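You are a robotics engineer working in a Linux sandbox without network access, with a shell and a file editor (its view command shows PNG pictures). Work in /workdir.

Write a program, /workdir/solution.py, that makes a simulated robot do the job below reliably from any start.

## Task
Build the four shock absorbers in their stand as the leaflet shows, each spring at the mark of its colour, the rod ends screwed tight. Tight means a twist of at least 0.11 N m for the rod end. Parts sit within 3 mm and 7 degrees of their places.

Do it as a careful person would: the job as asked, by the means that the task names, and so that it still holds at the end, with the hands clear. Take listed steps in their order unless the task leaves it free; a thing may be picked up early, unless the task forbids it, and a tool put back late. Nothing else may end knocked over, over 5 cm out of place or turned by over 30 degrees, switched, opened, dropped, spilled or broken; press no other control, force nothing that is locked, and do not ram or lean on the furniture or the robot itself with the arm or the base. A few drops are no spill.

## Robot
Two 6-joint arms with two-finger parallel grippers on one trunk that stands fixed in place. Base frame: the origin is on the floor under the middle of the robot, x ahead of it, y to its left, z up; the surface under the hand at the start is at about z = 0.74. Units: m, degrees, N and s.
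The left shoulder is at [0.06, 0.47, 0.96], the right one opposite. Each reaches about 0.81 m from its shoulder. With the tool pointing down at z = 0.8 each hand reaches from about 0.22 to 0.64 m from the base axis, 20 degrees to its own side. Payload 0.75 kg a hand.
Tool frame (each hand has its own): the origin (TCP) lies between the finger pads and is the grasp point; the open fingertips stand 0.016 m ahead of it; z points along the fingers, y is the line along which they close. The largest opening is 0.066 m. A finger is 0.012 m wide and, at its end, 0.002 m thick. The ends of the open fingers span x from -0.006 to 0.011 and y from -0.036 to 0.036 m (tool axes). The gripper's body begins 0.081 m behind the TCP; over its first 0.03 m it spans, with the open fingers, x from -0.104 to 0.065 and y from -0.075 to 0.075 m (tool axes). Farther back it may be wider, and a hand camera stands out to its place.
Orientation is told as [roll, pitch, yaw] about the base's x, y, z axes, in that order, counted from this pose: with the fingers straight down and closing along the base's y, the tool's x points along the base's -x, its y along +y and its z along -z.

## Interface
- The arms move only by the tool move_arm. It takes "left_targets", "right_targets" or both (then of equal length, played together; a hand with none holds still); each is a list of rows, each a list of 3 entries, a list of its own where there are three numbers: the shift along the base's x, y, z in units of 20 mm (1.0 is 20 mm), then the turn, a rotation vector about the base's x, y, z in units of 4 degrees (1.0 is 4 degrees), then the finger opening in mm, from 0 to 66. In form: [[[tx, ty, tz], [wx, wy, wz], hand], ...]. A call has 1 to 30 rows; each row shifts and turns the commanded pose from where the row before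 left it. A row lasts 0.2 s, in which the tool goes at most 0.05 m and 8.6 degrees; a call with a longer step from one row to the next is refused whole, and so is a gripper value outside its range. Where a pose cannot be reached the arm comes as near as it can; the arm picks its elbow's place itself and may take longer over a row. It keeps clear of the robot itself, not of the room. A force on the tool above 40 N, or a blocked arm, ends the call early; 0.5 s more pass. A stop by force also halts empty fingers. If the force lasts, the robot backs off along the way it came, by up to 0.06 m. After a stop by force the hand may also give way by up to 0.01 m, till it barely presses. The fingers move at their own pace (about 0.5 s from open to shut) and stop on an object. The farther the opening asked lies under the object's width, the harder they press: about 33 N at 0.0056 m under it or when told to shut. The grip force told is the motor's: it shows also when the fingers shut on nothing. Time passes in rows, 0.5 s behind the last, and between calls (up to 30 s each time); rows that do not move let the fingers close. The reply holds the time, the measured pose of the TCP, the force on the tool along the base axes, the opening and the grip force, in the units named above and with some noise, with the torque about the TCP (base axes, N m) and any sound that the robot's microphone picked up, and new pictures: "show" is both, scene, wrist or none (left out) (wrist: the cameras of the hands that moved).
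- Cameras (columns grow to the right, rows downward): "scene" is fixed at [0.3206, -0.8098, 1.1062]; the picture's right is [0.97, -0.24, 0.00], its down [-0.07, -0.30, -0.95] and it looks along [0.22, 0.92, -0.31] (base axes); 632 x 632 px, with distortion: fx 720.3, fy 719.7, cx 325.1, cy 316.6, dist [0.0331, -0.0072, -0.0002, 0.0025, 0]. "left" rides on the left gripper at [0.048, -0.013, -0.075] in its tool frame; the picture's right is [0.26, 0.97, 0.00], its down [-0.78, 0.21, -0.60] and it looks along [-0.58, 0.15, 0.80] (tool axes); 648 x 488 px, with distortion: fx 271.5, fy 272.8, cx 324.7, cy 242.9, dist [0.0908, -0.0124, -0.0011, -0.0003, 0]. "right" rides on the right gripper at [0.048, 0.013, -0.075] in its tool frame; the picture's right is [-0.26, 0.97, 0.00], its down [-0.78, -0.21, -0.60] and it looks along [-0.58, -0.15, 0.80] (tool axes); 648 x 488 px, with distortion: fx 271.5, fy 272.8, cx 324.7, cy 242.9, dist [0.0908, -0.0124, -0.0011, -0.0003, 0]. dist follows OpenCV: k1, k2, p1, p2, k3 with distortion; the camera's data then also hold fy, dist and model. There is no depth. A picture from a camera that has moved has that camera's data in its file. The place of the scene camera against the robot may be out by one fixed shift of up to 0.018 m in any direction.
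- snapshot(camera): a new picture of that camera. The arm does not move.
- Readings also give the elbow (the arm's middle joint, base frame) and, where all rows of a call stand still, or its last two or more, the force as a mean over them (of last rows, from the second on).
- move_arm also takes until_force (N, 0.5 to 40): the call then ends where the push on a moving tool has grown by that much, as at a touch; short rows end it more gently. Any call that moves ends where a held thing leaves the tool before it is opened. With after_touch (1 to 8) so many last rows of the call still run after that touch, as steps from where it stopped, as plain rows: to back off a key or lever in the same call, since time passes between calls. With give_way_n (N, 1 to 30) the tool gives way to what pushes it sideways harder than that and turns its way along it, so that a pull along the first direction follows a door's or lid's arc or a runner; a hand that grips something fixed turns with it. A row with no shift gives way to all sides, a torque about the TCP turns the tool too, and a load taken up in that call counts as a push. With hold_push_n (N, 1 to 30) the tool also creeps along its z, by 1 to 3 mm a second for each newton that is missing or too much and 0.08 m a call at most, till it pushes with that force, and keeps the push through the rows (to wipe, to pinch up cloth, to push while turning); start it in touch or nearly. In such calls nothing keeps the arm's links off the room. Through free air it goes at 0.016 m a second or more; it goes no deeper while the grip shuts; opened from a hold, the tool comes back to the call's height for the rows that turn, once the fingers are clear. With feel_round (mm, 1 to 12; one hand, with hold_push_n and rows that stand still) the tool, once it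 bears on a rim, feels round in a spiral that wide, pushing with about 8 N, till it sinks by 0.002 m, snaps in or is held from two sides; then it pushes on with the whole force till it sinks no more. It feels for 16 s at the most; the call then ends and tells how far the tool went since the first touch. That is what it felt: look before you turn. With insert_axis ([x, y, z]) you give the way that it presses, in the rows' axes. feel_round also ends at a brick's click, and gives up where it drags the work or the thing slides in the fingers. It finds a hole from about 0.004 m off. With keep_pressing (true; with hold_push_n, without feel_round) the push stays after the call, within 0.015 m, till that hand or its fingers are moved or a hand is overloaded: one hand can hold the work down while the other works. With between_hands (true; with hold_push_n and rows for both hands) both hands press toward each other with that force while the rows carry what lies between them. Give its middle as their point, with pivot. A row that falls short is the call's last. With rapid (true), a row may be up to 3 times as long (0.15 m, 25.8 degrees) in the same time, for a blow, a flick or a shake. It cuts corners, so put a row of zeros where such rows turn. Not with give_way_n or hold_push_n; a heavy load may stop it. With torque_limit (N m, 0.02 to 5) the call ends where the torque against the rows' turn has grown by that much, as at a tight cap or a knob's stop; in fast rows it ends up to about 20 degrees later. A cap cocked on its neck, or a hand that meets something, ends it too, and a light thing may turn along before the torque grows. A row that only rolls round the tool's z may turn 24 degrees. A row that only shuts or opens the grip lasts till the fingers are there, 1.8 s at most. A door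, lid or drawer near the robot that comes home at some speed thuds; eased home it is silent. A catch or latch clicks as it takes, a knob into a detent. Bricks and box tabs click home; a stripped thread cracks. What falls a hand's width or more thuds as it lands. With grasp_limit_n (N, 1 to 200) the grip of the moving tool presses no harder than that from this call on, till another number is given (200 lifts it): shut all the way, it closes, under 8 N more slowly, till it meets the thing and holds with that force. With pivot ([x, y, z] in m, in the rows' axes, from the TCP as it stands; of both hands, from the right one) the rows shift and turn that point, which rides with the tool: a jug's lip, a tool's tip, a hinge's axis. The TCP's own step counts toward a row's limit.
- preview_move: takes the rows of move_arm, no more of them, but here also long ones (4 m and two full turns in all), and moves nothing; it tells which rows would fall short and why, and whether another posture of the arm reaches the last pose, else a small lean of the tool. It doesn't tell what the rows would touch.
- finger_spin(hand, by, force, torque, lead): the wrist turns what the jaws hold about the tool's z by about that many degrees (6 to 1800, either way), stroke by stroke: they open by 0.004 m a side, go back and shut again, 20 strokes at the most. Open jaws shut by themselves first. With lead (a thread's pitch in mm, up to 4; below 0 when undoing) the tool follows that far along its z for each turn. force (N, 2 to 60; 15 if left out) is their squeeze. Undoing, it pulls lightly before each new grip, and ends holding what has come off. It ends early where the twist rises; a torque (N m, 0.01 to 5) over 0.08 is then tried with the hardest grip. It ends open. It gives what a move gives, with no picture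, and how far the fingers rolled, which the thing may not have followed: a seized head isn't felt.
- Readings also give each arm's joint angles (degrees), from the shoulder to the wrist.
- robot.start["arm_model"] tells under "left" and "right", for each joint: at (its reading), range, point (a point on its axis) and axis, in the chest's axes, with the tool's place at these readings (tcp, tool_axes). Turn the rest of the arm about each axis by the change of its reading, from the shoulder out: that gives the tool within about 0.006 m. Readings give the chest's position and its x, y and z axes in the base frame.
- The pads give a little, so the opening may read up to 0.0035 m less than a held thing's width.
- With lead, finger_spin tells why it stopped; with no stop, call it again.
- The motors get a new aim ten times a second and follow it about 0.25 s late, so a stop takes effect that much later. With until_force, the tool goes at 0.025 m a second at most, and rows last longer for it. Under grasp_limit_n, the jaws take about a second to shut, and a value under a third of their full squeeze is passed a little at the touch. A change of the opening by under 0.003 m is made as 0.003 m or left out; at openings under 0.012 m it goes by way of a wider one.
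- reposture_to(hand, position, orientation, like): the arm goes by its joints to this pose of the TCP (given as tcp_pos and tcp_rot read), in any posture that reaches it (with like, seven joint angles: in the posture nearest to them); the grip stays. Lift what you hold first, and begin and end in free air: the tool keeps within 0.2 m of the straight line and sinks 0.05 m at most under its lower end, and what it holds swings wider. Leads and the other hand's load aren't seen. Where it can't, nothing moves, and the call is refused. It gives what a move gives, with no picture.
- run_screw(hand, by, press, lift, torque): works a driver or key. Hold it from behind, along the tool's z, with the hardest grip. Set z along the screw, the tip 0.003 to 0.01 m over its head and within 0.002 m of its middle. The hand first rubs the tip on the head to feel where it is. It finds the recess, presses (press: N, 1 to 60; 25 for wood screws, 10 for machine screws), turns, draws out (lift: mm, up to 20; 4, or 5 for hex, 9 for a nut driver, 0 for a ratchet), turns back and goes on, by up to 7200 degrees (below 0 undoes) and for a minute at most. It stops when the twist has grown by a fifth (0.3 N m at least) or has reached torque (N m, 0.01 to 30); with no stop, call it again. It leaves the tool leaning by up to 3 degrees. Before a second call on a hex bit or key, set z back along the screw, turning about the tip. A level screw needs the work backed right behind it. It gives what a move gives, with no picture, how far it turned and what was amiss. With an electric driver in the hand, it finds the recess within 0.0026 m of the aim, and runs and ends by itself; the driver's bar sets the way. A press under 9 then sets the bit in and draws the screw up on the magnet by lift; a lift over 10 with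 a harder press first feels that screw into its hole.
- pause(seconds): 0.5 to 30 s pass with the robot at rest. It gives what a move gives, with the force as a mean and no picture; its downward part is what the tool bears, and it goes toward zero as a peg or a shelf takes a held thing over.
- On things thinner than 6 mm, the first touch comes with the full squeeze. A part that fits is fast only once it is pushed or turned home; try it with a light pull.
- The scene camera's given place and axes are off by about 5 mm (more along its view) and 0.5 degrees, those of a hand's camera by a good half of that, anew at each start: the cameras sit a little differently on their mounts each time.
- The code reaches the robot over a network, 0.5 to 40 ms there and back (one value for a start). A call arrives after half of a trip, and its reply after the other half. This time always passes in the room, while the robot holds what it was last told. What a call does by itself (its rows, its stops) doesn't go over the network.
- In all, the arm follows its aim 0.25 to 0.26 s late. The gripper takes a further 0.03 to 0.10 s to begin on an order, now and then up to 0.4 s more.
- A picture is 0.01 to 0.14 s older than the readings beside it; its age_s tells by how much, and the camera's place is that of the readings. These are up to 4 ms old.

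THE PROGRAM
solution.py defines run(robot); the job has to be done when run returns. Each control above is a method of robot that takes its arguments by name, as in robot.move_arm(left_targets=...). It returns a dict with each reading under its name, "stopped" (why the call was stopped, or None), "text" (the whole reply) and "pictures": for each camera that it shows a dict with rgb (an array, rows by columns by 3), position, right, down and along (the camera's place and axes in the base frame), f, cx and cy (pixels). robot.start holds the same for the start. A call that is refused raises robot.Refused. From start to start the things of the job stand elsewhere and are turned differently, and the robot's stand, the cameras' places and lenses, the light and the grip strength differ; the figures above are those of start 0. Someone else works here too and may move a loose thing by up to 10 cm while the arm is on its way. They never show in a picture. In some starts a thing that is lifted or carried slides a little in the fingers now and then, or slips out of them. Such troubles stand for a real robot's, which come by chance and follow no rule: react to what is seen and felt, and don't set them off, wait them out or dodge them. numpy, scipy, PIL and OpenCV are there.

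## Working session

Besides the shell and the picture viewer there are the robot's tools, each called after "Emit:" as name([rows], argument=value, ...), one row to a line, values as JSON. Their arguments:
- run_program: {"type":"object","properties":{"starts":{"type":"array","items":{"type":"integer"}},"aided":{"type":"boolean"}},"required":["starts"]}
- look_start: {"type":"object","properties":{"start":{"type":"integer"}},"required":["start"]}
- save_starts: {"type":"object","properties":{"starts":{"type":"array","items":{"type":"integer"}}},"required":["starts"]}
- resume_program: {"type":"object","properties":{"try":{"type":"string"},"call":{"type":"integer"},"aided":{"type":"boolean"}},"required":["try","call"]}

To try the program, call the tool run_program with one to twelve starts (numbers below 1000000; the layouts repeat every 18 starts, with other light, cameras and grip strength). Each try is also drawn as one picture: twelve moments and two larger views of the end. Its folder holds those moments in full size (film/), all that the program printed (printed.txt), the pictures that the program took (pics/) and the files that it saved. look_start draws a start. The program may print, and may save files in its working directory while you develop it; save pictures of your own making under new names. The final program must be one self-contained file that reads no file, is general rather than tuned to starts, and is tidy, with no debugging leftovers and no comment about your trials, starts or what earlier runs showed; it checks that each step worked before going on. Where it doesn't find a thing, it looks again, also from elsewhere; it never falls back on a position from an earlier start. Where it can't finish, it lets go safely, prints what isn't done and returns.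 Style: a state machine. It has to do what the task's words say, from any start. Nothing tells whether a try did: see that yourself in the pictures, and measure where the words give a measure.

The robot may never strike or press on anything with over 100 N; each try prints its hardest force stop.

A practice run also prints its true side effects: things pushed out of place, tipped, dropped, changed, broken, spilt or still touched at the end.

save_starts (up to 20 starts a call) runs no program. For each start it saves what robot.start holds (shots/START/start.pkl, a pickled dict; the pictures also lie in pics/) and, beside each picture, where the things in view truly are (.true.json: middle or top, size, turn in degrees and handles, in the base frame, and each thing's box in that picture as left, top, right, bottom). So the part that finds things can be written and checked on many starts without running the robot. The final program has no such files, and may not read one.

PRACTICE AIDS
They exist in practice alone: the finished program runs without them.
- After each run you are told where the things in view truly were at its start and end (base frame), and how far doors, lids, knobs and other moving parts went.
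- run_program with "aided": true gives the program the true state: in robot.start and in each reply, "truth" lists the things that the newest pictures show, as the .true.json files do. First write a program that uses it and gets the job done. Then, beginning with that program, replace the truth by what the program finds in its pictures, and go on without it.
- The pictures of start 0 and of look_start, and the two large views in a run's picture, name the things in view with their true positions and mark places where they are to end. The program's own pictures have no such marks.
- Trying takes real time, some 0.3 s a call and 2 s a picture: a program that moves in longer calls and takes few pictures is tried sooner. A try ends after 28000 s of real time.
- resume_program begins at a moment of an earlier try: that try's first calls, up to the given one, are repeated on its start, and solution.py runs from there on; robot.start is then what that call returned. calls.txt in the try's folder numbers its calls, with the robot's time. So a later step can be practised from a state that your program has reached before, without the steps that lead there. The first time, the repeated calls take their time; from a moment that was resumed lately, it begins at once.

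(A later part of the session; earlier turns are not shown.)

```bash
cd /workdir; cat src/30*
```

```text
# ---------------------------------------------------------------- arms

SHOULDER = (60.0, 470.0, 960.0)
ELBOW = (59.5, 0.0, 300.0)
FOREARM, HAND = 300.0, 199.7
JOINT_LOW = np.array([-170.0, -95, 30, -168, 10, -170])
JOINT_HIGH = np.array([170.0, 67.5, 170, 168, 120, 170])
COMMAND_LOW = np.array([-174.0, -103, 16, -174, 3, -174])
COMMAND_HIGH = np.array([174.0, 69.5, 177, 174, 125, 174])
SAG = np.array([0, 1.25, 1.1, 6.0, 7.0, 0])
FRICTION = np.array([0.12, 0.8, 0.46, 0.2, 0.26, 0.15])
RUN_UP = np.array([0.3, 0.9, 0.5, 0.45, 0.45, 0.4])
ROW_SHIFT, ROW_TURN, CALL_ROWS = 45.0, 8.0, 30
WIDEST = 66.0
NOMINAL_MOUNT = np.array([[-0.2560, -0.7756, -0.5770, 48.3], [0.9667, -0.2055, -0.1527, 12.8],
                          [-0.0005, -0.5969, 0.8023, -74.7], [0, 0, 0, 1]])
FINGER_TIP = 15.9
PAD_POINT = (4.0, 0.0, 12.0)
FINGER_BLADE = Solid([(-0.7, 0, FINGER_TIP), (9.5, 0, FINGER_TIP), (-0.7, 2, FINGER_TIP), (9.5, 2, FINGER_TIP),
                      (15.4, 2.5, -15), (15.4, 15.1, -15), (-13, 15, -15), (-28, 6, -58), (-28, 24, -58),
                      (24, 5, -58), (24, 24, -58)])
FINGER_KNUCKLE = drum(12, 2, 22, 10).at(shift(22, 0, -45) @ rx(-90))
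MIRROR = np.diag([1.0, -1, 1, 1])
HAND_BODY = [box((-32, 30), (-75, 75), (-100, -60)), box((28, 66), (-25, 25), (-97, -75)),
             Solid([(x, y, z) for x, z in ((-100, -98), (-110, -120), (-65, -139), (-30, -135), (-30, -115))
                    for y in (-25, 25)]), box((-36, 36), (-38, 38), (-225, -100))]
TRUNK_EDGE = np.array([174.0, 840.0])


def finger_solids(opening):
    return [solid.at(side @ shift(0, opening / 2, 0))
            for side in (np.eye(4), MIRROR) for solid in (FINGER_BLADE, FINGER_KNUCKLE)]


HAND_POINTS = np.vstack([(solid.corners[:, None] + solid.corners).reshape(-1, 3) / 2 for solid in HAND_BODY]
                        + [solid.corners for solid in finger_solids(WIDEST)[::2]])
HAND_POINTS = np.unique(HAND_POINTS, axis=0)


def finger_outline(opening):
    half = Outline.join([
        Outline.line((-0.72, 0.08, FINGER_TIP), (-20.8, 5.55, -40), 26, (-1, -1, 0), LIGHTER),
        Outline.line((0.5, 0.08, FINGER_TIP), (8.5, 0.08, FINGER_TIP), 7, (0, -1, 0.5), LIGHTER),
        Outline.line((9.5, 0.58, FINGER_TIP), (15.4, 15.1, -15), 18, (1, 0.5, 1), LIGHTER)]).at(shift(0, opening / 2, 0))
    return Outline.join([half, half.at(MIRROR)])


def links(sign, joints):
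    """Frames of the shoulder, the elbow, the wrist and the tool in the base frame."""
    q = np.moveaxis(np.asarray(joints, float), -1, 0)
    shoulder = shift(SHOULDER[0], -sign * SHOULDER[1], SHOULDER[2]) @ rz(sign * q[0]) @ ry(q[1])
    elbow = shoulder @ shift(*ELBOW) @ ry(q[2])
    wrist = elbow @ shift(0, 0, FOREARM) @ rz(sign * q[3]) @ ry(q[4])
    return shoulder, elbow, wrist, wrist @ rz(sign * q[5]) @ shift(0, 0, HAND)


def joints_for(sign, tool):
    """Joint angles, elbow up and wrist bent forward, for tool poses in the base frame; NaN out of reach."""
    wrist = tool[..., :3, 3] - HAND * tool[..., :3, 2] - [SHOULDER[0], -sign * SHOULDER[1], SHOULDER[2]]
    upper, crank = np.hypot(ELBOW[0], ELBOW[2]), np.arctan2(ELBOW[0], ELBOW[2])
    cosine = (length(wrist) ** 2 - upper ** 2 - FOREARM ** 2) / (2 * upper * FOREARM)
    bend = np.arccos(np.where(abs(cosine) <= 1, cosine, np.nan))
    waist = np.degrees(np.arctan2(wrist[..., 1], wrist[..., 0]))
    lift = np.degrees(np.arctan2(length(wrist[..., :2]), wrist[..., 2]) - crank
                      - np.arctan2(FOREARM * np.sin(bend), upper + FOREARM * cosine))
    elbow = np.degrees(bend + crank)
    rest = ry(-lift - elbow) @ rz(-waist) @ tool
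    return np.stack([sign * waist, lift, elbow, sign * np.degrees(np.arctan2(rest[..., 1, 2], rest[..., 0, 2])),
                     np.degrees(np.arccos(np.clip(rest[..., 2, 2], -1, 1))),
                     sign * np.degrees(np.arctan2(rest[..., 2, 1], -rest[..., 2, 0]))], -1)


def weight_levers(sign, joints):
    """Lever of the arm's own weight on each joint, in m of the hand's weight."""
    shoulder, elbow, wrist, tool = links(sign, joints)
    s, e, w = shoulder[..., :3, 3], elbow[..., :3, 3], wrist[..., :3, 3]
    hand, fore, upper = w + 90 * tool[..., :3, 2], (e + w) / 2, (s + e) / 2

    def lever(point, origin, axis):
        return (np.cross(point - origin, -UP) * axis).sum(-1) / 1000

    pitch = shoulder[..., :3, 1]
    none = np.zeros(s.shape[:-1])
    return np.stack([none, lever(hand, s, pitch) + 0.9 * lever(fore, s, pitch) + 0.8 * lever(upper, s, pitch),
                     lever(hand, e, pitch) + 0.9 * lever(fore, e, pitch), sign * lever(hand, w, elbow[..., :3, 2]),
                     lever(hand, w, wrist[..., :3, 1]), none], -1)


def hanging(heading, tilt, roll=0):
    """Tool orientation with the fingers tilted from straight down toward the heading."""
    return rz(heading) @ ry(180 - np.asarray(tilt)) @ rz(roll)


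class Calibration:
    """Where the tool truly is for given joint readings, learnt from the camera's views of the stand.

    The unknowns are the joints' offsets, their give under the arm's weight, the base's place and the tool's.
    """
    DOUBT = np.array([1.5, 1.5, 1.5, 4, 4, 3] + [0.01, 1.5, 1.5, 4, 4, 0.01]
                     + [40, 40, 3, 0.15, 0.15, 1.5] + [1.5, 1.5, 2.5, 0.3, 0.3, 0.3])

    def __init__(self, sign, base):
        self.sign, self.base = sign, base
        self.values = np.zeros(len(self.DOUBT))
        self.sightings = []

    @property
    def shoulder(self):
        return (twist(self.values[12:18]) @ self.base @ links(self.sign, np.zeros(6))[0])[:3, 3]

    def tool(self, joints, values=None):
        values = self.values if values is None else values
        true = joints + values[:6] + values[6:12] * weight_levers(self.sign, joints)
        return twist(values[12:18]) @ self.base @ links(self.sign, true)[3] @ twist(values[18:])

    def joints(self, tool):
        values = self.values
        true = joints_for(self.sign, inverse(twist(values[12:18]) @ self.base) @ tool @ inverse(twist(values[18:])))
        read = true - values[:6]
        for _ in range(2):
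            read = true - values[:6] - values[6:12] * weight_levers(self.sign, read)
        return read

    def learn(self, joints, tool, spread):
        """Add a measured tool pose; sightings from postures like this one count the most."""
        self.sightings = self.sightings[:8] + self.sightings[8:][-30:] + [(joints, tool, spread)]
        postures, tools, spreads = (np.array(column) for column in zip(*self.sightings))
        far = 1 - np.exp(-length((postures - joints) * [1, 1, 1, 0.4, 0.4, 0.4]) / 25)
        slack = (0.15 + 0.55 * far)[:, None] * [1, 1, 1, 0.3, 0.3, 0.3]
        whiten = np.linalg.inv(np.linalg.cholesky(spreads + slack[:, None] ** 2 * np.eye(6)))

        def misses(values):
            return (whiten @ gap(self.tool(postures, values), tools)[..., None])[..., 0]

        for step in range(3 if len(postures) < 8 else 1):
            miss = misses(self.values)
            trust = np.repeat(1 / (1 + (length(miss) / 6) ** 2), 6) if len(postures) > 3 else np.ones(miss.size)
            slopes = np.stack([(miss - misses(self.values + 0.01 * e)).ravel() / 0.01
                               for e in np.eye(len(self.values))], 1)
            weight = slopes.T @ (slopes * trust[:, None]) + np.diag(self.DOUBT ** -2.0)
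            self.values = self.values + np.linalg.solve(
                weight, slopes.T @ (miss.ravel() * trust) - self.values / self.DOUBT ** 2)


class Blocked(Exception):
    """The robot ended a move early."""


class Arm:
    """One arm, moved in the world frame with the lag of its joints made good."""

    def __init__(self, robot, name, base):
        self.robot, self.name = robot, name
        self.sign = 1 if name == "right" else -1
        self.model = Calibration(self.sign, base)
        self.mount = NOMINAL_MOUNT if self.sign > 0 else MIRROR @ NOMINAL_MOUNT @ np.diag([-1.0, 1, 1, 1])
        self.trim = np.zeros((2, 6))
        self.asked = WIDEST
        self.wood = None
        self.read(robot.start)
        self.command = self.joints.copy()

    def read(self, reply):
        self.reply = reply
        pose = shift(*np.array(reply[self.name + "_tcp_pos"]) * 1000)
        pose[:3, :3] = Rotation.from_euler("xyz", reply[self.name + "_tcp_rot"], degrees=True).as_matrix()
        self.joints = joints_for(self.sign, pose @ ry(180))
        if np.isnan(self.joints).any():
            self.joints = np.delete(reply[self.name + "_joint angles"], 2)
        self.opening = reply[self.name + "_grip_width"] * 1000

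    @property
    def tool(self):
        return self.model.tool(self.joints)

    def can_reach(self, joints):
        return ((joints > JOINT_LOW) & (joints < JOINT_HIGH)).all(-1)

    def trunk_room(self, joints):
        """Room to spare between the hand and the robot's own cross bar."""
        points = carry(links(self.sign, joints)[3], HAND_POINTS)
        return length(np.maximum(points[..., ::2] - TRUNK_EDGE, 0)).min(-1) - 14

    def reposture(self, joints):
        """Go by the robot's own planner, after which the commanded pose is known exactly."""
        pose = links(self.sign, joints)[3] @ ry(180)
        angles = Rotation.from_matrix(pose[:3, :3]).as_euler("xyz", degrees=True)
        self.read(self.robot.reposture_to(hand=self.name, position=(pose[:3, 3] / 1000).tolist(),
                                          orientation=angles.tolist(), like=np.insert(joints, 2, 0).tolist()))
        self.command = np.array(joints, float)

    def lag(self, joints, way):
        """How far the command has to lead a joint that is moving the given way."""
        return way * FRICTION - SAG * weight_levers(self.sign, joints) + np.where(way > 0, *self.trim)

    def follow(self, path, rest=0, picture=False, gain=0.4, **options):
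        """Lead the joints along a path, one row to each of its points."""
        commands, reached, lead = [self.command], self.joints.copy(), self.command - self.joints
        way = np.zeros(6)
        for joints in path:
            moving = abs(joints - reached) > 0.02
            way = np.where(moving, np.sign(joints - reached), way)
            reached = np.where(moving, joints, reached)
            commands.append(reached + np.where(way == 0, lead, self.lag(reached, way)))
        commands[1:] = np.clip(commands[1:], COMMAND_LOW, COMMAND_HIGH)
        self.play(np.array(commands), rest, picture, **options)
        surprise = (self.command - self.joints - self.lag(self.joints, way)) * abs(way)
        surprise /= max(1.0, abs(surprise).max() / 0.8)
        self.trim = np.clip(self.trim + gain * surprise * np.where([way > 0, way < 0], 1, 0.6), -1.5, 1.5)

    def play(self, commands, rest, picture=False, **options):
        """Send commanded joint angles as rows, split where a row would be too long."""
        poses = links(self.sign, commands)[3]
        steps = gap(poses[:-1], poses[1:]) if len(poses) > 1 else np.zeros((0, 6))
        rows = []
        for step in steps:
            pieces = int(max(length(step[:3]) / 49.5, length(step[3:]) / 8.5)) + 1
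            rows += [[(step[:3] / pieces / 20).tolist(), (step[3:] / pieces / 4).tolist(), self.asked]] * pieces
        rows += [[[0, 0, 0], [0, 0, 0], self.asked]] * rest
        self.command = commands[-1]
        if len(steps):
            options.setdefault("give_way_n", 30)
        self.send(rows, picture, **options)

    def send(self, rows, picture=False, **options):
        for first in range(0, len(rows), CALL_ROWS):
            if picture and first + CALL_ROWS >= len(rows):
                options["show"] = "wrist"
            self.read(self.robot.move_arm(**{self.name + "_targets": rows[first:first + CALL_ROWS]}, **options))
            if self.reply["stopped"]:
                self.command = self.joints + self.lag(self.joints, np.ones(6)) - FRICTION
                raise Blocked(self.reply["stopped"])
            if self.name + " hand out of reach" in self.reply["text"]:
                self.command = self.joints + self.lag(self.joints, np.ones(6)) - FRICTION
                raise Blocked("out of reach")

    def paced(self, path, fastest=1.0):
        """A finely divided joint path resampled to rows that start and end gently."""
        poses = links(self.sign, path)[3]
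        steps = gap(poses[:-1], poses[1:])
        cost = np.maximum.reduce([length(steps[:, :3]) / ROW_SHIFT, length(steps[:, 3:]) / ROW_TURN,
                                  abs(np.diff(path, axis=0)).max(1) / 12]) / fastest
        clock = np.r_[0, np.cumsum(cost + 1e-9)]
        rows = np.r_[0.45, np.ones(max(int(np.ceil(clock[-1] - 1.2)), 0)), 0.55, 0.2]
        ticks = np.cumsum(rows) / rows.sum() * clock[-1]
        return np.stack([np.interp(ticks, clock, column) for column in path.T], 1)

    def straight(self, goal, start=None):
        """Joint path that takes the tool straight to a pose."""
        start = self.tool if start is None else start
        vector = gap(start, goal)
        count = int(max(length(vector[:3]) / 5, length(vector[3:]) / 2)) + 2
        return self.model.joints(np.array([nudged(start, vector * t) for t in np.linspace(0, 1, count)]))

    def slide(self, goal, speed=15.0, **options):
        """Move the tool straight to a pose, by about so many mm a row."""
        path = self.straight(goal)
        if np.isnan(path).any():
            raise Blocked("out of reach")
        self.follow(self.paced(path, speed / ROW_SHIFT), **options)

    def land(self, goal, point=(0, 0, 0), tolerance=0.4, tries=5):
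        """Put a point of the tool where it is in the goal pose; says whether that worked.

        Every try ends with each joint moving as it will in a descent, so that its friction repeats itself.
        """
        joints = self.model.joints(goal)
        way = np.where(self.model.joints(raised(goal, -5)) > joints, 1.0, -1.0)
        if np.isnan(joints).any():
            raise Blocked("out of reach")
        for attempt in range(tries):
            self.follow([joints - way * RUN_UP * share for share in (1, 1, 0.4, 0.1, 0)], rest=1, gain=0.7 if attempt else 0.9)
            error = carry(self.tool, point) - carry(goal, point)
            if length(error[:2]) < tolerance * (1 + 0.15 * attempt) and abs(error[2]) < 1.2 + 0.3 * attempt:
                return True
        return False

    def sink(self, depth, speed=2.0, **options):
        """Go straight down with the joints' lag left as it is; gives how far the tool really went."""
        start = self.tool
        rows = int(np.ceil(abs(depth) / speed))
        path = self.model.joints(np.array([raised(start, -step) for step in np.linspace(0, depth, rows + 1)]))
        if np.isnan(path).any():
            raise Blocked("out of reach")
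        self.play(np.clip(self.command + path - path[0], COMMAND_LOW, COMMAND_HIGH), 1, **options)
        return start[2, 3] - self.tool[2, 3]

    def descend(self, goal, rise, point=PAD_POINT):
        """Come straight down on a pose from so far above it, and stay there."""
        self.slide(raised(goal, rise + 2), 12)
        self.land(raised(goal, rise), point, 0.5)
        for _ in range(3):
            left = self.tool[2, 3] - goal[2, 3]
            if left < 0.7 or self.sink(left, 3) < 0.2 * left:
                break
        self.relax()

    def relax(self):
        """Put the command in the middle of the joints' friction, so that the arm does not creep."""
        self.play(np.array([self.command, self.joints + (self.lag(self.joints, 1) + self.lag(self.joints, -1)) / 2]), 0)

    def roll(self, degrees, step=23.0, rest=0, **options):
        """Turn the last joint alone, clockwise as the tool looks."""
        count = int(np.ceil(abs(degrees) / step))
        turn = links(self.sign, self.command)[3][:3, 2] * degrees / count / 4
        self.command = self.command + np.r_[np.zeros(5), self.sign * degrees]
        self.send([[[0, 0, 0], turn.tolist(), self.asked]] * count + [[[0, 0, 0], [0, 0, 0], self.asked]] * rest,
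                  give_way_n=30, **options)

    def grip(self, opening, force=None, picture=False):
        self.asked = float(np.clip(opening, 0, WIDEST))
        options = {"grasp_limit_n": force} if force else {}
        self.play(self.command[None], 1, picture, **options)

    def view(self, picture=None):
        """The hand camera's picture that came with the last reply, or a new one."""
        picture = picture or (self.reply.get("pictures") or {}).get(self.name)
        if picture is None:
            self.play(self.command[None], 1, True)
            picture = self.reply["pictures"][self.name]
        tool = self.tool
        return View(picture, tool @ self.mount, [solid.at(tool) for solid in finger_solids(self.opening)])

    def find_mount(self, view):
        """Measure where the camera sits on the hand by the outline of the open fingers."""
        outline = finger_outline(self.opening)
        own = View({"rgb": view.rgb, "f": view.focal[0], "fy": view.focal[1], "cx": view.centre[0],
                    "cy": view.centre[1], "dist": view.lens}, self.mount)
        own.rgb = 60 * np.log(view.rgb + 20)

        def visible(pose):
            placed = outline.at(pose @ shift(*-self.mount[:3, 3]))
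            return placed[own.shows(placed.points)]

        fit = fit_outline(own, visible, Fit(shift(*self.mount[:3, 3]), [4, 4, 4, 0.3, 0.3, 0.3]), (24, 20, 12, 6, 3), 8)
        own.rgb = view.rgb
        fit = fit_outline(own, visible, Fit(fit.pose, [2, 2, 2, 0.3, 0.3, 0.3]), (2, 2))
        if fit.found > 50:
            self.mount = inverse(fit.pose @ shift(*-self.mount[:3, 3])) @ self.mount
        return fit.found > 50
```

```bash
cd /workdir; cat src/40* src/45* src/50*
```

```text
# ---------------------------------------------------------------- the stand

BOARD_HEIGHT = 749.0
PLATE_TOP, BLOCK_TOP = 8.2, 20.8
SLOTS = (-72.0, -24.0, 24.0, 72.0)
LABEL_X, LABEL_Y = (-38.75, -21.6), (6.0, 90.0)
STAND_BLOCK = box((-17.45, 17.45), (-97.5, 97.5), (0, BLOCK_TOP))
STAND_PLATE = box((-41.1, 40.8), (-103.9, 103.9), (0, PLATE_TOP))
STAND_OUTLINE = Outline.join(
    [Outline.rectangle(LABEL_X, LABEL_Y, PLATE_TOP, (28, 8), (0, 0.5, 0.5)),
     Outline.rectangle(LABEL_X, (-LABEL_Y[1], -LABEL_Y[0]), PLATE_TOP, (28, 8), (0, 0, 1)),
     Outline.rectangle((-41.1, 40.8), (-103.9, 103.9), PLATE_TOP, (40, 16), (0, 0, -1)),
     Outline.rectangle((-17.45, 17.45), (-97.5, 97.5), BLOCK_TOP, (40, 8), DARKER)]
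    + [Outline.rectangle((-4.1, 4.1), (y - 6.55, y + 6.55), BLOCK_TOP, (5, 3), LIGHTER) for y in SLOTS])


def search_labels(view, reach, turns):
    """Match the red and the yellow mark against the picture laid flat; gives a score and the stand's pose."""
    cell = 2.0
    smooth = cv2.GaussianBlur(view.rgb, (0, 0), 1) + 8
    red = np.clip(np.log(smooth[..., 0] / smooth[..., 1]) - 0.3, 0, 0.8)
    yellow = np.clip(np.log(smooth[..., 1] / smooth[..., 2]) - 0.6, 0, 0.8) * (red < 0.2)
    ticks = np.arange(-reach - 120, reach + 121, cell)
    grid = np.stack(np.meshgrid(ticks, ticks, [PLATE_TOP], indexing="ij"), -1)[:, :, 0]
    pixels = view.project(grid)
    inside = ((pixels > 0) & (pixels < view.rgb.shape[1::-1])).all(-1)
    flats = [sample(layer, pixels) * inside for layer in (red, yellow)]
    ticks = np.arange(-120, 121, cell)
    patch = np.stack(np.meshgrid(ticks, ticks, [0], indexing="ij"), -1)[:, :, 0]
    best = (-np.inf, None)
    for turn, size in itertools.product(turns, (0.88, 1.0, 1.13)):
        own = carry(rz(-turn), patch) / size
        scores = []
        for flat, side in zip(flats, (1, -1)):
            outside = np.maximum(abs(own[..., 0] - np.mean(LABEL_X)) - np.ptp(LABEL_X) / 2,
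                                 abs(side * own[..., 1] - np.mean(LABEL_Y)) - np.ptp(LABEL_Y) / 2)
            inner, rim = outside < 0, (outside > 1) & (outside < 8)
            kernel = (inner / inner.sum() - rim / rim.sum()).astype(np.float32)
            scores.append(cv2.matchTemplate(flat.astype(np.float32), kernel, cv2.TM_CCORR))
        score = np.minimum(*scores) + 0.5 * sum(scores)
        i, j = np.unravel_index(np.argmax(score), score.shape)
        if score[i, j] > best[0]:
            place = np.array([i * cell - reach, j * cell - reach, 0])
            best = (score[i, j], shift(*(view.eye + (place - view.eye) / size)) @ rz(turn))
    return best


def fit_stand(view, guess, radii, others=()):
    def visible(pose):
        outline = STAND_OUTLINE.at(pose)
        outline = outline[~STAND_BLOCK.at(pose).hides(view.eye, outline.points, -0.2)]
        return outline[view.shows(outline.points, others, 2.0)]

    return fit_outline(view, visible, guess, radii)


def sight_stand(arm, view, guess, radii, others=()):
    """Take the camera's pose from the stand's edges and teach it to the arm's model."""
    fit = fit_stand(view, guess, radii, others)
    change = gap(guess.pose, fit.pose)
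    if fit.found < 70 or fit.share < 0.4 or change @ np.linalg.solve(guess.spread, change) > 16:
        return False
    view.move_to(inverse(fit.pose) @ view.pose)
    tool = view.pose @ inverse(arm.mount)
    lever = np.eye(6)
    lever[:3, 3:] = np.radians(np.cross(np.eye(3), tool[:3, 3])).T
    arm.model.learn(arm.joints, tool, 2 * lever @ fit.spread @ lever.T)
    return True


# ---------------------------------------------------------------- shapes of parts

EDGE_COLOURS = {"dark": LIGHTER, "blue": (0.8, 0, -0.5), "red": (-0.6, 1, 0), "yellow": (-0.35, -0.35, 1.1)}


def fill(canvas, corners, tone):
    cv2.fillConvexPoly(canvas, cv2.convexHull(np.int32(corners * 16)), tone, cv2.LINE_8, 4)


def circle_outline(radius, z, count, colour):
    points = ring_points(radius, z, count)
    radial = ring_points(1, 0, count)
    return Outline(points, np.cross(UP, radial), radial, colour)


class Round:
    """A round piece along the z axis of its own pose: painted or bare steel, bored, or with a brass ring."""

    def __init__(self, radius, low, high, pose=np.eye(4), bore=0.0, ring=0.0, painted=True, open_face=None):
        self.radius, self.ends, self.pose, self.bore, self.ring = radius, (low, high), pose, bore, ring
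        self.painted, self.open_face, self.backward = painted, open_face, inverse(pose)
        self.middle = carry(pose, (0, 0, (low + high) / 2))
        self.rims = carry(pose, np.vstack([ring_points(r, z, 20) for r in (radius, bore or ring) for z in self.ends]))

    def draw(self, canvas, cells, eye):
        rims = cells(self.rims).astype(np.float32).reshape(4, -1, 2)
        layer = np.zeros(canvas.shape, np.uint8)
        fill(layer, rims[:2].reshape(-1, 2), 1)
        if self.bore:
            area, hole = cv2.intersectConvexConvex(cv2.convexHull(rims[2]), cv2.convexHull(rims[3]))
            if area > 4:
                fill(layer, hole[:, 0] * 0.9 + hole[:, 0].mean(0) * 0.1, 0)
        canvas[layer > 0] = self.painted
        if self.ring:
            fill(canvas, rims[2 + int(carry(self.backward, eye)[2] > 0)], 0)

    def blocks(self, eye, points):
        """Which lines of sight meet the piece, before the points or behind them."""
        origin = carry(self.backward, eye)
        ways = carry(self.backward, points) - origin
        span = np.sort((np.array(self.ends)[:, None] - origin[2]) / (ways[:, 2] + 1e-9), 0)
        nearest = np.clip(-(ways[:, :2] @ origin[:2]) / (ways[:, :2] ** 2).sum(1), *span)
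        radii = length(origin[:2] + np.vstack([span, nearest])[..., None] * ways[:, :2])
        return (radii[2] < self.radius) & (radii.max(0) >= self.bore)

    def edges(self, eye, colour):
        """Edges that may lie on the silhouette, and edges on the face that is toward the eye."""
        eye = carry(self.backward, eye)
        colour = colour if self.painted else ANY
        count = int(self.radius * 4) + 8
        rims = [circle_outline(self.radius, z, count, colour) for z in self.ends]
        outer = rims + [circle_outline(self.bore, z, int(self.bore * 3) + 4, colour) for z in self.ends if self.bore > 3]
        if length(eye[:2]) > self.radius + 1:
            spread = np.degrees(np.arccos(self.radius / length(eye[:2])))
            for side in (-spread, spread):
                foot = carry(rz(side), unit(eye * [1, 1, 0])) * self.radius
                outer.append(Outline.line(foot + UP * self.ends[0], foot + UP * self.ends[1],
                                          int((self.ends[1] - self.ends[0]) / 1.6), unit(foot), colour))
        inner, near = [], int(eye[2] > np.mean(self.ends))
        if abs(unit(eye - UP * self.ends[near])[2]) > 0.3:
            if self.ring:
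                inner.append(circle_outline(self.ring, self.ends[near], 16, (-1, -0.5, 0)))
            if self.open_face == near:
                crease = circle_outline(self.radius, self.ends[near], count, (0, 0, -1))
                inner += [crease[(unit(eye - crease.points) * crease.outward).sum(1) > 0.2],
                          circle_outline(self.bore, self.ends[near], 16, (0, 0, 1))]
        return Outline.join(outer).at(self.pose), [outline.at(self.pose) for outline in inner]


class Body:
    """A shape made of round pieces."""
    faintest = 0.8

    def __init__(self, *pieces):
        self.pieces = pieces
        painted = np.vstack([piece.rims for piece in pieces if piece.painted])
        self.middle = (painted.min(0) + painted.max(0)) / 2
        self.reach = length(painted - self.middle).max()

    def draw(self, canvas, cells, eye):
        for piece in sorted(self.pieces, key=lambda piece: -length(piece.middle - eye)):
            piece.draw(canvas, cells, eye)

    @staticmethod
    def soften(image):
        return cv2.GaussianBlur(image, (0, 0), 0.8)

    def outline(self, eye, colour):
        outer, inner = zip(*(piece.edges(eye, colour) for piece in self.pieces))
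        outer = Outline.join(outer)
        across = unit(np.cross(outer.along, outer.points - eye))
        free = [~np.any([piece.blocks(eye, outer.points + side * across) for piece in self.pieces], 0)
                for side in (0.15, -0.15)]
        outer.outward = across * np.where(free[0], 1, -1)[:, None]
        return Outline.join([outer[free[0] != free[1]]] + sum(inner, []))


class Coil:
    """A helix whose end turns are wound close."""
    faintest = 0.4

    def __init__(self, radius, height, wire, turns, closed):
        angle = np.linspace(0, turns, 60 * turns + 1)
        z = wire / 2 + np.interp(angle, [0, closed, turns - closed, turns],
                                 [0, closed * wire, height - wire - closed * wire, height - wire])
        self.line = np.c_[radius * np.cos(2 * np.pi * angle), radius * np.sin(2 * np.pi * angle), z]
        self.wire, self.middle = wire, np.array([0, 0, height / 2])
        self.reach = length(self.line - self.middle).max()

    def draw(self, canvas, cells, eye):
        cv2.polylines(canvas, [np.int32(cells(self.line[::3]) * 16)], False, 1.0, 1, cv2.LINE_8, 4)

    @staticmethod
    def soften(image):
        return np.minimum(2.5 * cv2.GaussianBlur(image, (0, 0), 2.0), 1)

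    def outline(self, eye, colour):
        """The edges of the wire that have no other turn right beside them."""
        points, along = self.line[::2], unit(np.gradient(self.line, axis=0))[::2]
        across = unit(np.cross(along, points - eye))
        both = Outline.join([Outline(points + side * across * self.wire / 2, along, side * across, colour)
                             for side in (1, -1)])
        wire = self.line - eye
        ways = unit(both.points + 0.7 * both.outward - eye)
        return both[((wire ** 2).sum(1) - (ways @ wire.T) ** 2).min(1) > (self.wire / 2 + 0.45) ** 2]

# ---------------------------------------------------------------- the bench

BOARD_X, BOARD_Y = (-186.0, 140.0), (-300.0, 300.0)
TABLE_X, TABLE_Y, TABLE_TOP = (-230.0, 230.0), (-600.0, 600.0), -9.0
PEGS = [(65.6, -135.0 - 48 * i) for i in range(4)]
PINS = [(-94.4, -135.0 - 48 * i) for i in range(4)]
RACK_X, RACK_Y, RACK_HEIGHT = (-21.0, 7.5), [135.0 + 48 * i for i in range(4)], 17.0
RACK = box((RACK_X[0] - 3, RACK_X[1] + 3), (RACK_Y[0] - 17, RACK_Y[-1] + 17), (0, 10))
LEAFLET = Solid([(x, y, z) for x, z in ((186, TABLE_TOP), (400, TABLE_TOP), (290, 280)) for y in (-225, 225)])
TOY = box((160, 400), (255, 480), (TABLE_TOP, 120))


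def ground_at(points, margin=0.0):
    """Height of the board or the table under the points."""
    x, y = points[..., 0], points[..., 1]
    on_board = (x > BOARD_X[0] - margin) & (x < BOARD_X[1] + margin) & (abs(y) < BOARD_Y[1] + margin)
    return np.where(on_board, 0.0, TABLE_TOP)


def ball_chain(start, end, radius):
    """A rod as a row of balls (x, y, z, radius), which is how obstacles are kept."""
    count = int(length(np.subtract(end, start)) / max(radius, 4)) + 2
    return np.c_[np.linspace(start, end, count), np.full(count, radius)]


def upright_chain(low, high, radius):
    return ball_chain((0, 0, low), (0, 0, high), radius)


def balls_at(pose, balls):
    return np.c_[carry(pose, balls[:, :3]), balls[:, 3]]


FIXED_BALLS = np.vstack(
    [ball_chain((x, -90, 12), (x, 90, 12), 9.5) for x in (-9, 9)]
    + [ball_chain((x, -98, 1), (x, 98, 1), 7.5) for x in (-35, 35)]
    + [[(x, y, 5.5, 9)] for x, y in PEGS] + [[(x, y, 3, 2)] for x, y in PINS]
    + [ball_chain((x, RACK_Y[0] - 13, 3), (x, RACK_Y[-1] + 13, 3), 5) for x in RACK_X]
    + [[(x, y + side, 12, 2.5)] for x in RACK_X for y in RACK_Y for side in (-11, 11)])


# ---------------------------------------------------------------- kinds of parts

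PAD = np.array([(-0.7, 0, FINGER_TIP), (9.5, 0, FINGER_TIP), (15.4, 0, -15), (-11.8, 0, -15)])
TIP_ROOM = 1.0
LEANS = np.array([-54, -47, -40, -33, -26, -18, -10, 0, 10, 18, 26, 33, 40, 47, 54])


def pads_around(tilt, camera_above, dip):
    """Pose of a tilted tool whose pads are centred on the origin and reach that far below it."""
    turned = hanging(0, tilt, 180 * camera_above)
    corners = carry(turned, PAD)
    sides = np.roll(corners, 1, 0) - corners
    level = corners[:, 2].min() + dip
    share = (level - corners[:, 2]) / (sides[:, 2] + 1e-9)
    crossings = (corners[:, 0] + share * sides[:, 0])[(share >= 0) & (share <= 1)]
    return shift(-crossings.mean(), 0, -level) @ turned


class Rest:
    """A way in which a part lies on a flat top; the headings are those that look different.

    The part is taken at the contact height of its axis, which is lift above the top, with pads that
    reach dip below that and may be banked about the axis. A part that looks alike from all sides may be
    taken from any of them.
    """

    def __init__(self, tilt, lift, contact, dip, headings=(0,), roll=0, banks=(0,)):
        self.lift, self.contact, self.dip, self.headings = lift, contact, dip, headings
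        self.standing, self.round = tilt % 180 == 0, len(headings) == 1
        self.pose = shift(0, 0, lift) @ ry(tilt) @ rz(roll) @ shift(0, 0, -contact)
        leans = LEANS[LEANS >= 0] if self.round else LEANS
        self.pads = np.array([rx(bank) @ pads_around(lean, above, dip)
                              for bank in banks for lean in leans for above in (0, 1)])
        self.holds = inverse(self.pose) @ raised(self.pads, lift)


class Kind:
    """A kind of part. Its frame has the origin under its foot and z up, as it stands in the finished job.

    Heights in the stand: seat is where the foot ends, entry where it first meets something narrow.
    """

    def __init__(self, name, paints, shape, height, width, seat, entry, squeeze, balls, rests, reversible=False):
        self.name, self.paints, self.shape, self.height, self.width = name, paints, shape, height, width
        self.seat, self.entry, self.squeeze = seat, entry, squeeze
        self.balls, self.rests, self.reversible = balls, rests, reversible


def eye_at(height):
    return Round(6, -3.5, 3.5, shift(0, 0, height) @ ry(90), ring=3.5)


DAMPER = Kind(
    "damper", ("blue",),
    Body(eye_at(6), Round(4.5, 9, 12.5), Round(12, 12.5, 22.5), Round(8.65, 22.5, 58, painted=False),
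         Round(1.5, 62, 105, painted=False)),
    height=105, width=17.3, seat=9.5, entry=21.0, squeeze=25,
    balls=np.vstack([[(0, 0, 6, 6)], np.c_[ring_points(7, 17.5, 8), np.full(8, 5.6)],
                     upright_chain(27, 54, 9), upright_chain(63, 103, 2)]),
    rests=[Rest(94.8, 10.3, 43, 6, range(0, 360, 15), banks=(0, 8, -8, 16, -16))])
COLLAR = Kind(
    "collar", ("dark",), Body(Round(12, 0, 9, bore=9.5)),
    height=9, width=24.0, seat=32.0, entry=70.0, squeeze=14, balls=np.c_[ring_points(8, 4.5, 8), np.full(8, 5.0)],
    rests=[Rest(0, 5, 5, 4.0), Rest(90, 12, 4.5, 4, range(0, 180, 15))], reversible=True)
SPRING = Kind(
    "spring", ("red", "yellow"), Coil(10.35, 58, 1.3, 10, 0.93),
    height=58, width=23.0, seat=41.0, entry=70.0, squeeze=12, balls=upright_chain(9, 49, 12.5),
    rests=[Rest(0, 47, 47, 7), Rest(90, 11.5, 42, 6, range(0, 180, 12))], reversible=True)
CUP = Kind(
    "cup", ("blue",), Body(Round(9, 0, 7, bore=2.25, open_face=0), Round(12, 7, 14, bore=2.25, open_face=1)),
    height=14, width=24.0, seat=93.0, entry=115.0, squeeze=16, balls=np.c_[ring_points(6, 8, 8), np.full(8, 6.6)],
    rests=[Rest(0, 10.5, 10.5, 5.5), Rest(62, 12.2, 10.5, 4.5, range(0, 360, 20)), Rest(180, 4.5, 9.5, 3.6)])
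ROD_END = Kind(
    "rod end", ("dark",), Body(Round(5, 0, 12.5), eye_at(18)),
    height=24, width=12.0, seat=111.5, entry=115.0, squeeze=20, balls=upright_chain(4, 18, 6),
    rests=[Rest(0, 18, 18, 4.5, range(0, 180, 30), roll=90), Rest(97, 5.5, 7.5, 4.4, range(0, 360, 15)),
           Rest(86.8, 5.4, 7.5, 4.4, range(0, 360, 15), roll=90)])
KINDS = (DAMPER, COLLAR, SPRING, CUP, ROD_END)
SHOCK_TOP = DAMPER.seat + DAMPER.height


def paint_for(kind, slot):
    return kind.paints[0 if slot > 0 else -1]


class Part:
    """A part and its pose; rest tells how it lies on the bench, and is None in the hand or the stand."""

    def __init__(self, kind, paint, pose, rest=None):
        self.kind, self.paint, self.pose, self.rest = kind, paint, pose, rest
        self.sureness = 1.0

    def at(self, pose):
        return Part(self.kind, self.paint, pose, self.rest)

    @property
    def middle(self):
        return carry(self.pose, self.kind.shape.middle)

    @property
    def tilt(self):
        return angle_between(self.pose[:3, 2], UP)

    @property
    def balls(self):
        return balls_at(self.pose, self.kind.balls)

    @property
    def solid(self):
        return drum(self.kind.width / 2, 0, self.kind.height, 8).at(self.pose)

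    @property
    def sides(self):
        """The part, and the same part seen end for end where either end may become its foot."""
        either = self.kind.reversible and not self.rest.standing
        return [self] + [self.at(self.pose @ shift(0, 0, self.kind.height) @ rx(180))] * either

    def grasps(self, turns):
        """Tool poses, by turn and lean, that take the resting part with the pads upright and off the ground."""
        rest = self.rest
        contact = carry(self.pose, UP * rest.contact)
        ground = ground_at(contact + ring_points(self.kind.width / 2, 0, 8)).max()
        contact[2] = max(contact[2], ground + rest.dip + TIP_ROOM)
        along = (self.pose @ inverse(rest.pose))[:2, 0] if rest.standing else self.pose[:2, 2]
        heading = np.degrees(np.arctan2(along[1], along[0]))
        return (shift(*contact) @ rz(heading + (turns if rest.round else turns[:1])))[:, None] @ rest.pads
```

```bash
cd /workdir; cat src/60* src/65*
```

```text
# ---------------------------------------------------------------- planning

PARKED = np.array([-10.0, 0, 95, 0, 80, 0])
BODY_MARGIN = 5.0
AMPLE = 20.0
OVER_PARTS = 72.0
TURNS = np.arange(0, 360, 7.5)
NO_BALLS = np.zeros((0, 4))


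def clearance(tools, opening, balls, load=NO_BALLS, tip_allowance=0.0):
    """Room to spare for the hand, and for balls that ride with it, at each of the tool poses."""
    shape = tools.shape[:-2]
    tools = tools.reshape(-1, 4, 4)
    bodies = [(solid, 0.0) for solid in finger_solids(opening)] + [(solid, BODY_MARGIN) for solid in HAND_BODY]
    room = np.full(len(tools), AMPLE)
    backward = inverse(tools)
    for solid, margin in bodies:
        corners = carry(tools, solid.corners)
        above = corners[..., 2] - ground_at(corners, 3)
        above = np.where((solid.corners[:, 2] > 0) & (above > 0), above + tip_allowance, above)
        before = np.minimum(LEAFLET.distance(corners), TOY.distance(corners))
        room = np.minimum(room, np.minimum(above, before).min(-1) - margin)
        low, high = corners.min(1) - AMPLE - margin, corners.max(1) + AMPLE + margin
        which, ball = np.nonzero((balls[:, 2] + balls[:, 3] > low[:, 2:]) & (room > 0)[:, None])
        near = np.maximum(low[which] - balls[ball, :3], balls[ball, :3] - high[which]).max(1) < balls[ball, 3]
        which, ball = which[near], ball[near]
        local = carry(backward[which], balls[ball, None, :3])[:, 0]
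        np.minimum.at(room, which, solid.distance(local) - balls[ball, 3] - margin)
    for point, radius in zip(load[:, :3], load[:, 3]):
        places = carry(tools, point[None])
        room = np.minimum.reduce([room, (length(places - balls[:, :3]) - balls[:, 3]).min(1) - radius,
                                  (places[..., 2] - ground_at(places))[:, 0] - radius])
    return room.reshape(shape)


def joint_comfort(joints):
    """Zero for a posture well inside the arm's range, rising toward its ends, infinite outside."""
    inside = np.minimum(joints - JOINT_LOW, JOINT_HIGH - joints)
    cost = (np.clip(1 - inside / [20, 8, 22, 20, 12, 15], 0, 1) ** 2 * [1, 2, 4, 1, 3, 1]).sum(-1)
    return np.where((inside > [0, 0.5, 3, 3, 2, 3]).all(-1), cost, np.inf)


def rate_poses(arm, tools, rises, opening, balls):
    """Cost of tool poses that are approached from straight above; infinite where that can't be done."""
    stack = np.array([raised(tools, rise) for rise in rises])
    joints = arm.model.joints(stack)
    cost = joint_comfort(joints).max(0)
    cost[(abs(np.diff(joints, axis=0)) > 45).any((0, -1)) | (tools[..., 2, 2] > -0.15)] = np.inf
    room = np.full(cost.shape, AMPLE)
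    for poses, postures in zip(stack, joints):
        usable = np.isfinite(cost) & (room > 0.5)
        room[usable] = np.minimum.reduce([room[usable], clearance(poses[usable], opening, balls, tip_allowance=AMPLE),
                                          arm.trunk_room(postures[usable]) + 2])
    return cost + np.where(room > 0.5, 6 * np.exp(-np.maximum(room, 0) / 4), np.inf)


def climb(arm, joints, load):
    """Joint path straight up from a posture, till the hand and its load would pass over any loose part."""
    tool = arm.model.tool(joints)
    lowest = balls_at(tool, np.vstack([load, [(4, 0, FINGER_TIP, 5)]])) @ [0, 0, 1, -1]
    path = arm.model.joints(np.array([raised(tool, rise) for rise in np.arange(0, max(OVER_PARTS - lowest.min(), 1), 4)]))
    fine = arm.can_reach(path) & (abs(np.diff(path, axis=0, prepend=path[:1])).max(1) < 15)
    return np.vstack([joints, path[1:][np.logical_and.accumulate(fine[1:])]])


def route(arm, start, goal, balls, load):
    """Joint path between postures, arched high enough to pass over everything; None if there is none."""
    time = np.linspace(0, 1, 49)[:, None]
    arch = np.sin(np.pi / 2 * np.clip(np.minimum(time, 1 - time) / 0.35, 0, 1))
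    best = (-np.inf, None)
    for lift, fold in ((0, 0), (4, 0), (9, 0), (15, 0), (14, 14), (23, 0), (25, 20), (34, 0), (40, 25)):
        share = time ** 2 * (3 - 2 * time) if lift else time
        path = start + share * (goal - start) + arch * [0, -lift, fold, 0, 0, 0]
        room = np.minimum(clearance(arm.model.tool(path), max(arm.opening, arm.asked), balls, load), arm.trunk_room(path) + 12)
        ramps = [min(end, 10) - 1.5 + np.cumsum(np.r_[0, length(np.diff(links(arm.sign, way)[3][:, :3, 3], axis=0))]) / 6
                 for end, way in ((room[0], path), (room[-1], path[::-1]))]
        spare = (room - np.minimum(np.minimum(ramps[0], ramps[1][::-1]), 16)).min()
        if spare >= 0:
            return path
        if room.min() > 0 and spare > best[0]:
            best = (spare, path)
    return best[1]


def viewpoint(arm, point, distance, slope, balls, avoid=()):
    """Posture from which the camera sees a point, with its line of sight about that far from upright."""
    sight = unit(np.array([-0.3, -0.1 * arm.sign, 1]))
    heading, tilt, roll = (grid.ravel() for grid in np.meshgrid(np.arange(0, 360, 15), np.arange(0, 71, 10),
                                                                np.arange(-150, 181, 30)))
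    tools = hanging(heading, tilt, roll)
    ways = tools[:, :3, :3] @ sight
    tools[:, :3, 3] = point - distance * ways - tools[:, :3, :3] @ arm.mount[:3, 3]
    joints = arm.model.joints(tools)
    cost = (joint_comfort(joints) + ((angle_between(ways, -UP) - slope) / 14) ** 2
            + np.nan_to_num(abs(joints - arm.joints).max(1)) / 60)
    for way in avoid:
        cost += 8 * (angle_between(ways, way) < 25)
    shortlist = np.argsort(cost)[:60]
    shortlist = shortlist[np.isfinite(cost[shortlist])]
    room = np.minimum(clearance(tools[shortlist], WIDEST, balls), arm.trunk_room(joints[shortlist]) + 8)
    shortlist = shortlist[room > 15]
    return joints[shortlist[0]] if len(shortlist) else None


CELLS = box_corners(np.arange(-220, 181, 20), np.arange(-590, 591, 20), [5])
CELLS = CELLS[np.all([solid.distance(CELLS) > 0 for solid in (STAND_PLATE, TOY, LEAFLET)], 0)]


def overlooks(arm, scenery):
    """Postures with the camera above the bench, the camera's place in each, and how well it sees each cell."""
    eyes = box_corners(np.arange(-170, 111, 70), arm.sign * np.arange(75, -500, -60), [245])
    turned = np.concatenate([hanging(arm.sign * heading, tilt, np.arange(-90, 91, 45))
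                             for heading, tilt in ((40, 0), (40, 18), (0, 22), (80, 22), (40, 36))])
    tools = np.tile(turned, (len(eyes), 1, 1, 1))
    tools[..., :3, 3] = eyes[:, None] - turned[:, :3, :3] @ arm.mount[:3, 3]
    joints = arm.model.joints(tools)
    which, turn = np.nonzero(joint_comfort(joints) < 1)
    ticks = np.linspace(-1.2, 1.2, 97)
    ways = box_corners(ticks, ticks, [1])
    free = (abs(ways[:, :2]) < [1.02, 0.78]).all(1)
    for solid in finger_solids(WIDEST):
        free &= ~solid.hides(arm.mount[:3, 3], carry(arm.mount, 300 * ways), 5)
    local = carry(inverse(tools[which, turn] @ arm.mount), CELLS)
    index = np.clip((local[..., :2] / np.maximum(local[..., 2:], 1) + 1.2) * 40 + 0.5, 0, 96).astype(int)
    quality = np.array([np.clip((58 - angle_between(eye - CELLS, UP)) / 16, 0, 1)
                        * ~np.any([solid.hides(eye, CELLS, 8) for solid in scenery], 0) for eye in eyes])
    return joints[which, turn], eyes[which], quality[which] * free.reshape(97, 97)[index[..., 0], index[..., 1]]


def plan_views(arms, wanted, least, balls, scenery, used):
    """Arms and postures that see the cells as often as wanted, and how often they do.

    A view has to add least cells; used holds the camera's places so far, which are not taken twice.
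    """
    options = [overlooks(arm, scenery) for arm in arms]
    owners = [arm for arm, option in zip(arms, options) for _ in option[0]]
    postures, eyes, quality = (np.concatenate(column) for column in zip(*options))
    usable = np.array([tuple(eye) not in used for eye in eyes])
    chosen, seen = [], np.zeros(len(CELLS))
    while True:
        gain = np.minimum(quality, np.maximum(wanted - seen, 0)).sum(1) * usable
        best = np.argmax(gain * (1 - abs(postures[:, 5]) / 900))
        if gain[best] < least:
            break
        arm, usable[best] = owners[best], False
        if min(clearance(arm.model.tool(postures[best]), WIDEST, balls), arm.trunk_room(postures[best]) + 8) > 15:
            chosen.append(best)
            seen += quality[best]
            usable &= (eyes != eyes[best]).any(1)
            used.add(tuple(eyes[best]))
    views = []
    for arm in sorted(arms, key=lambda arm: -abs(arm.joints - PARKED).max()):
        own, last = [index for index in chosen if owners[index] is arm], arm.joints
        while own:
            nearest = min(own, key=lambda index: abs(postures[index] - last).max())
            own.remove(nearest)
            last = postures[nearest]
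            views.append((arm, last))
    return views, seen


# ---------------------------------------------------------------- moves of parts

HOVER = 35.0
ENTRY_ROOM = 9.0
PICK_RISES = (0, 15, HOVER)
PICK_GAPS = ((16.0, 0.0), (8.0, 2.5))
RELEASE_GAP = 9.0
REGRASP = 4.0
SPOTS = box_corners(np.arange(-160, 121, 10), np.arange(-270, 271, 10), [0])
BETWEEN_ARMS = (-90, 0, 0)
OUT_OF_THE_WAY = ((-70, 230, 0), (-30, -210, 0))


def free_spots(balls, near, count):
    """Places on the board, well apart and near a point, with room to set a part down."""
    spots = SPOTS[length(SPOTS - near) < 125]
    room = (length(spots[:, None, :2] - balls[:, :2]) - balls[:, 3]).min(1)
    chosen = []
    for index in np.argsort(0.15 * length(spots - near) - np.minimum(room, 55)):
        if room[index] > 26 and all(length(spots[index] - spot) > 45 for spot in chosen):
            chosen.append(spots[index])
    return chosen[:count]


def steepness(arm, tools, kind):
    """Cost of a camera that sees the held part from the side, and so misses the stand below it."""
    sight = carry(tools, [(4, 0, 12)]) - carry(tools, [arm.mount[:3, 3]])
    return (kind is not DAMPER) * np.minimum(angle_between(sight[..., 0, :], -UP) / 45, 1.5) ** 2


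class Stop:
    """Poses in which a part may be left, and what it costs to go on from each; rest is None in the stand."""

    def __init__(self, poses, rises, rest=None, onward=0.0):
        self.poses, self.rises, self.rest, self.onward = poses, rises, rest, np.full(len(poses), onward)

    def rate(self, arm, kind, holds, balls):
        """Cost of reaching each pose with each hold."""
        tools = self.poses[:, None] @ holds
        cost = rate_poses(arm, tools, self.rises, kind.width + RELEASE_GAP, balls)
        return cost if self.rest else cost + steepness(arm, tools, kind)


def slot_stop(kind, slot):
    turns = np.array([0.0, 180]) if kind is DAMPER else TURNS
    top = BLOCK_TOP if kind is DAMPER else SHOCK_TOP
    return Stop(shift(0, slot, kind.seat) @ rz(turns), np.linspace(0, top + ENTRY_ROOM - kind.seat, 4))


def bench_stops(rests, spots, onward):
    return [Stop(shift(*spot) @ rz(TURNS[::2]) @ rest.pose, PICK_RISES, rest, onward) for rest in rests for spot in spots]


def with_regrasps(arms, kind, last, rests, balls, penalty):
    """The stop in the stand, and stops on the board valued by the best way on from them."""
    stops = bench_stops(rests, free_spots(balls, BETWEEN_ARMS, 4), np.inf)
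    holds = np.concatenate([rest.holds for rest in rests])
    owners = [rest for rest in rests for _ in rest.holds]
    tables = [[stop.rate(arm, kind, holds, balls) for stop in [last] + stops] for arm in arms]
    for _ in rests:
        onwards = [np.min([(cost + stop.onward[:, None]).min(0) for cost, stop in zip(table, [last] + stops)], 0)
                   for table in tables]
        for index, stop in enumerate(stops, 1):
            own = [owner is stop.rest for owner in owners]
            best = np.min([(table[index] + onward)[:, own].min(1) for table, onward in zip(tables, onwards)], 0)
            best = np.full(len(best), best.min()) if stop.rest.round else np.maximum.reduce(
                [best, np.minimum(np.roll(best, 1), best + 2), np.minimum(np.roll(best, -1), best + 2)])
            stop.onward = best + penalty + (0 if stop.rest.standing else 2)
    return [last] + [stop for stop in stops if np.isfinite(stop.onward).any()]


class Move:
    """An arm takes a part by a grasp and leaves it in a goal pose at one of the stops.

    The hold is the tool's pose in the part's frame.
    """

    def __init__(self, cost, arm=None, part=None, stops=(), grasp=None, hold=None, opening=None, stop=None, goal=None):
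        self.cost, self.arm, self.part, self.stops = cost, arm, part, stops
        self.grasp, self.hold, self.opening, self.stop, self.goal = grasp, hold, opening, stop, goal


def departure(keep, tools):
    """Cost of giving up a planned tool pose for these."""
    return 0 if keep is None else np.minimum(length(gap(keep, tools)[..., 3:]) / 5, 3)


def best_stops(arm, kind, holds, stops, balls, keep=None):
    """For each hold the least cost of leaving the part somewhere, with the stop and the pose."""
    costs = np.concatenate([stop.rate(arm, kind, holds, balls) + stop.onward[:, None]
                            + departure(keep, stop.poses[:, None] @ holds) for stop in stops])
    choices = [(stop, pose) for stop in stops for pose in stop.poses]
    return costs.min(0), [choices[index] for index in costs.argmin(0)]


def pick_costs(arm, part, grasps, balls):
    return np.array([rate_poses(arm, grasps, PICK_RISES, part.kind.width + room, balls) + extra
                     for room, extra in PICK_GAPS]) + 8 * abs(grasps[..., 2, 1])


def best_move(arms, part, stops, balls, keep=None):
    """The cheapest move of a resting part to one of the stops; a grasp like the one to keep is favoured."""
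    best = Move(np.inf)
    for arm, side in itertools.product(arms, part.sides):
        grasps = side.grasps(TURNS)
        costs = pick_costs(arm, part, grasps, balls) + departure(keep, grasps)
        usable = np.nonzero(np.isfinite(costs).any((0, 1)))[0]
        if not len(usable) or not stops:
            continue
        holds = inverse(side.pose) @ grasps[0, usable]
        onward, choices = best_stops(arm, part.kind, holds, stops, balls)
        costs = costs[..., usable] + onward
        room, turn, lean = np.unravel_index(np.argmin(costs), costs.shape)
        if costs.min() < best.cost:
            best = Move(costs.min(), arm, part, stops, grasps[turn, usable[lean]], holds[lean],
                        part.kind.width + PICK_GAPS[room][0], *choices[lean])
    return best


def ease_of_taking(arms, part, balls):
    return min(pick_costs(arm, part, side.grasps(TURNS[::2]), balls).min() for arm in arms for side in part.sides)


def next_move(arms, parts, slot, obstacles, penalty):
    """The best move that brings one of the parts into the slot, or on its way there."""
    kind = parts[0].kind
    last = slot_stop(kind, slot)
    penalty += 8 * (kind is DAMPER)
    for rests in ([], kind.rests[:1], kind.rests)[:len(kind.rests) + 1]:
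        stops = with_regrasps(arms, kind, last, rests, obstacles(), penalty) if rests else [last]
        move = min((best_move(arms, part, stops, obstacles(part)) for part in parts), key=lambda move: move.cost)
        if move.cost < penalty + (14 if rests else 2):
            break
    return move


def move_aside(arms, part, obstacles, keep_free=NO_BALLS):
    """The best move that leaves a part out of the way and within easy reach, upright if it can be."""
    balls = np.vstack([obstacles(part), keep_free])
    spots = [spot for near in OUT_OF_THE_WAY for spot in free_spots(balls, near, 3)]
    stops = bench_stops(part.kind.rests[:1], spots, 0.0) + bench_stops([part.rest], spots, REGRASP)
    return best_move(arms, part, stops, obstacles(part))
```

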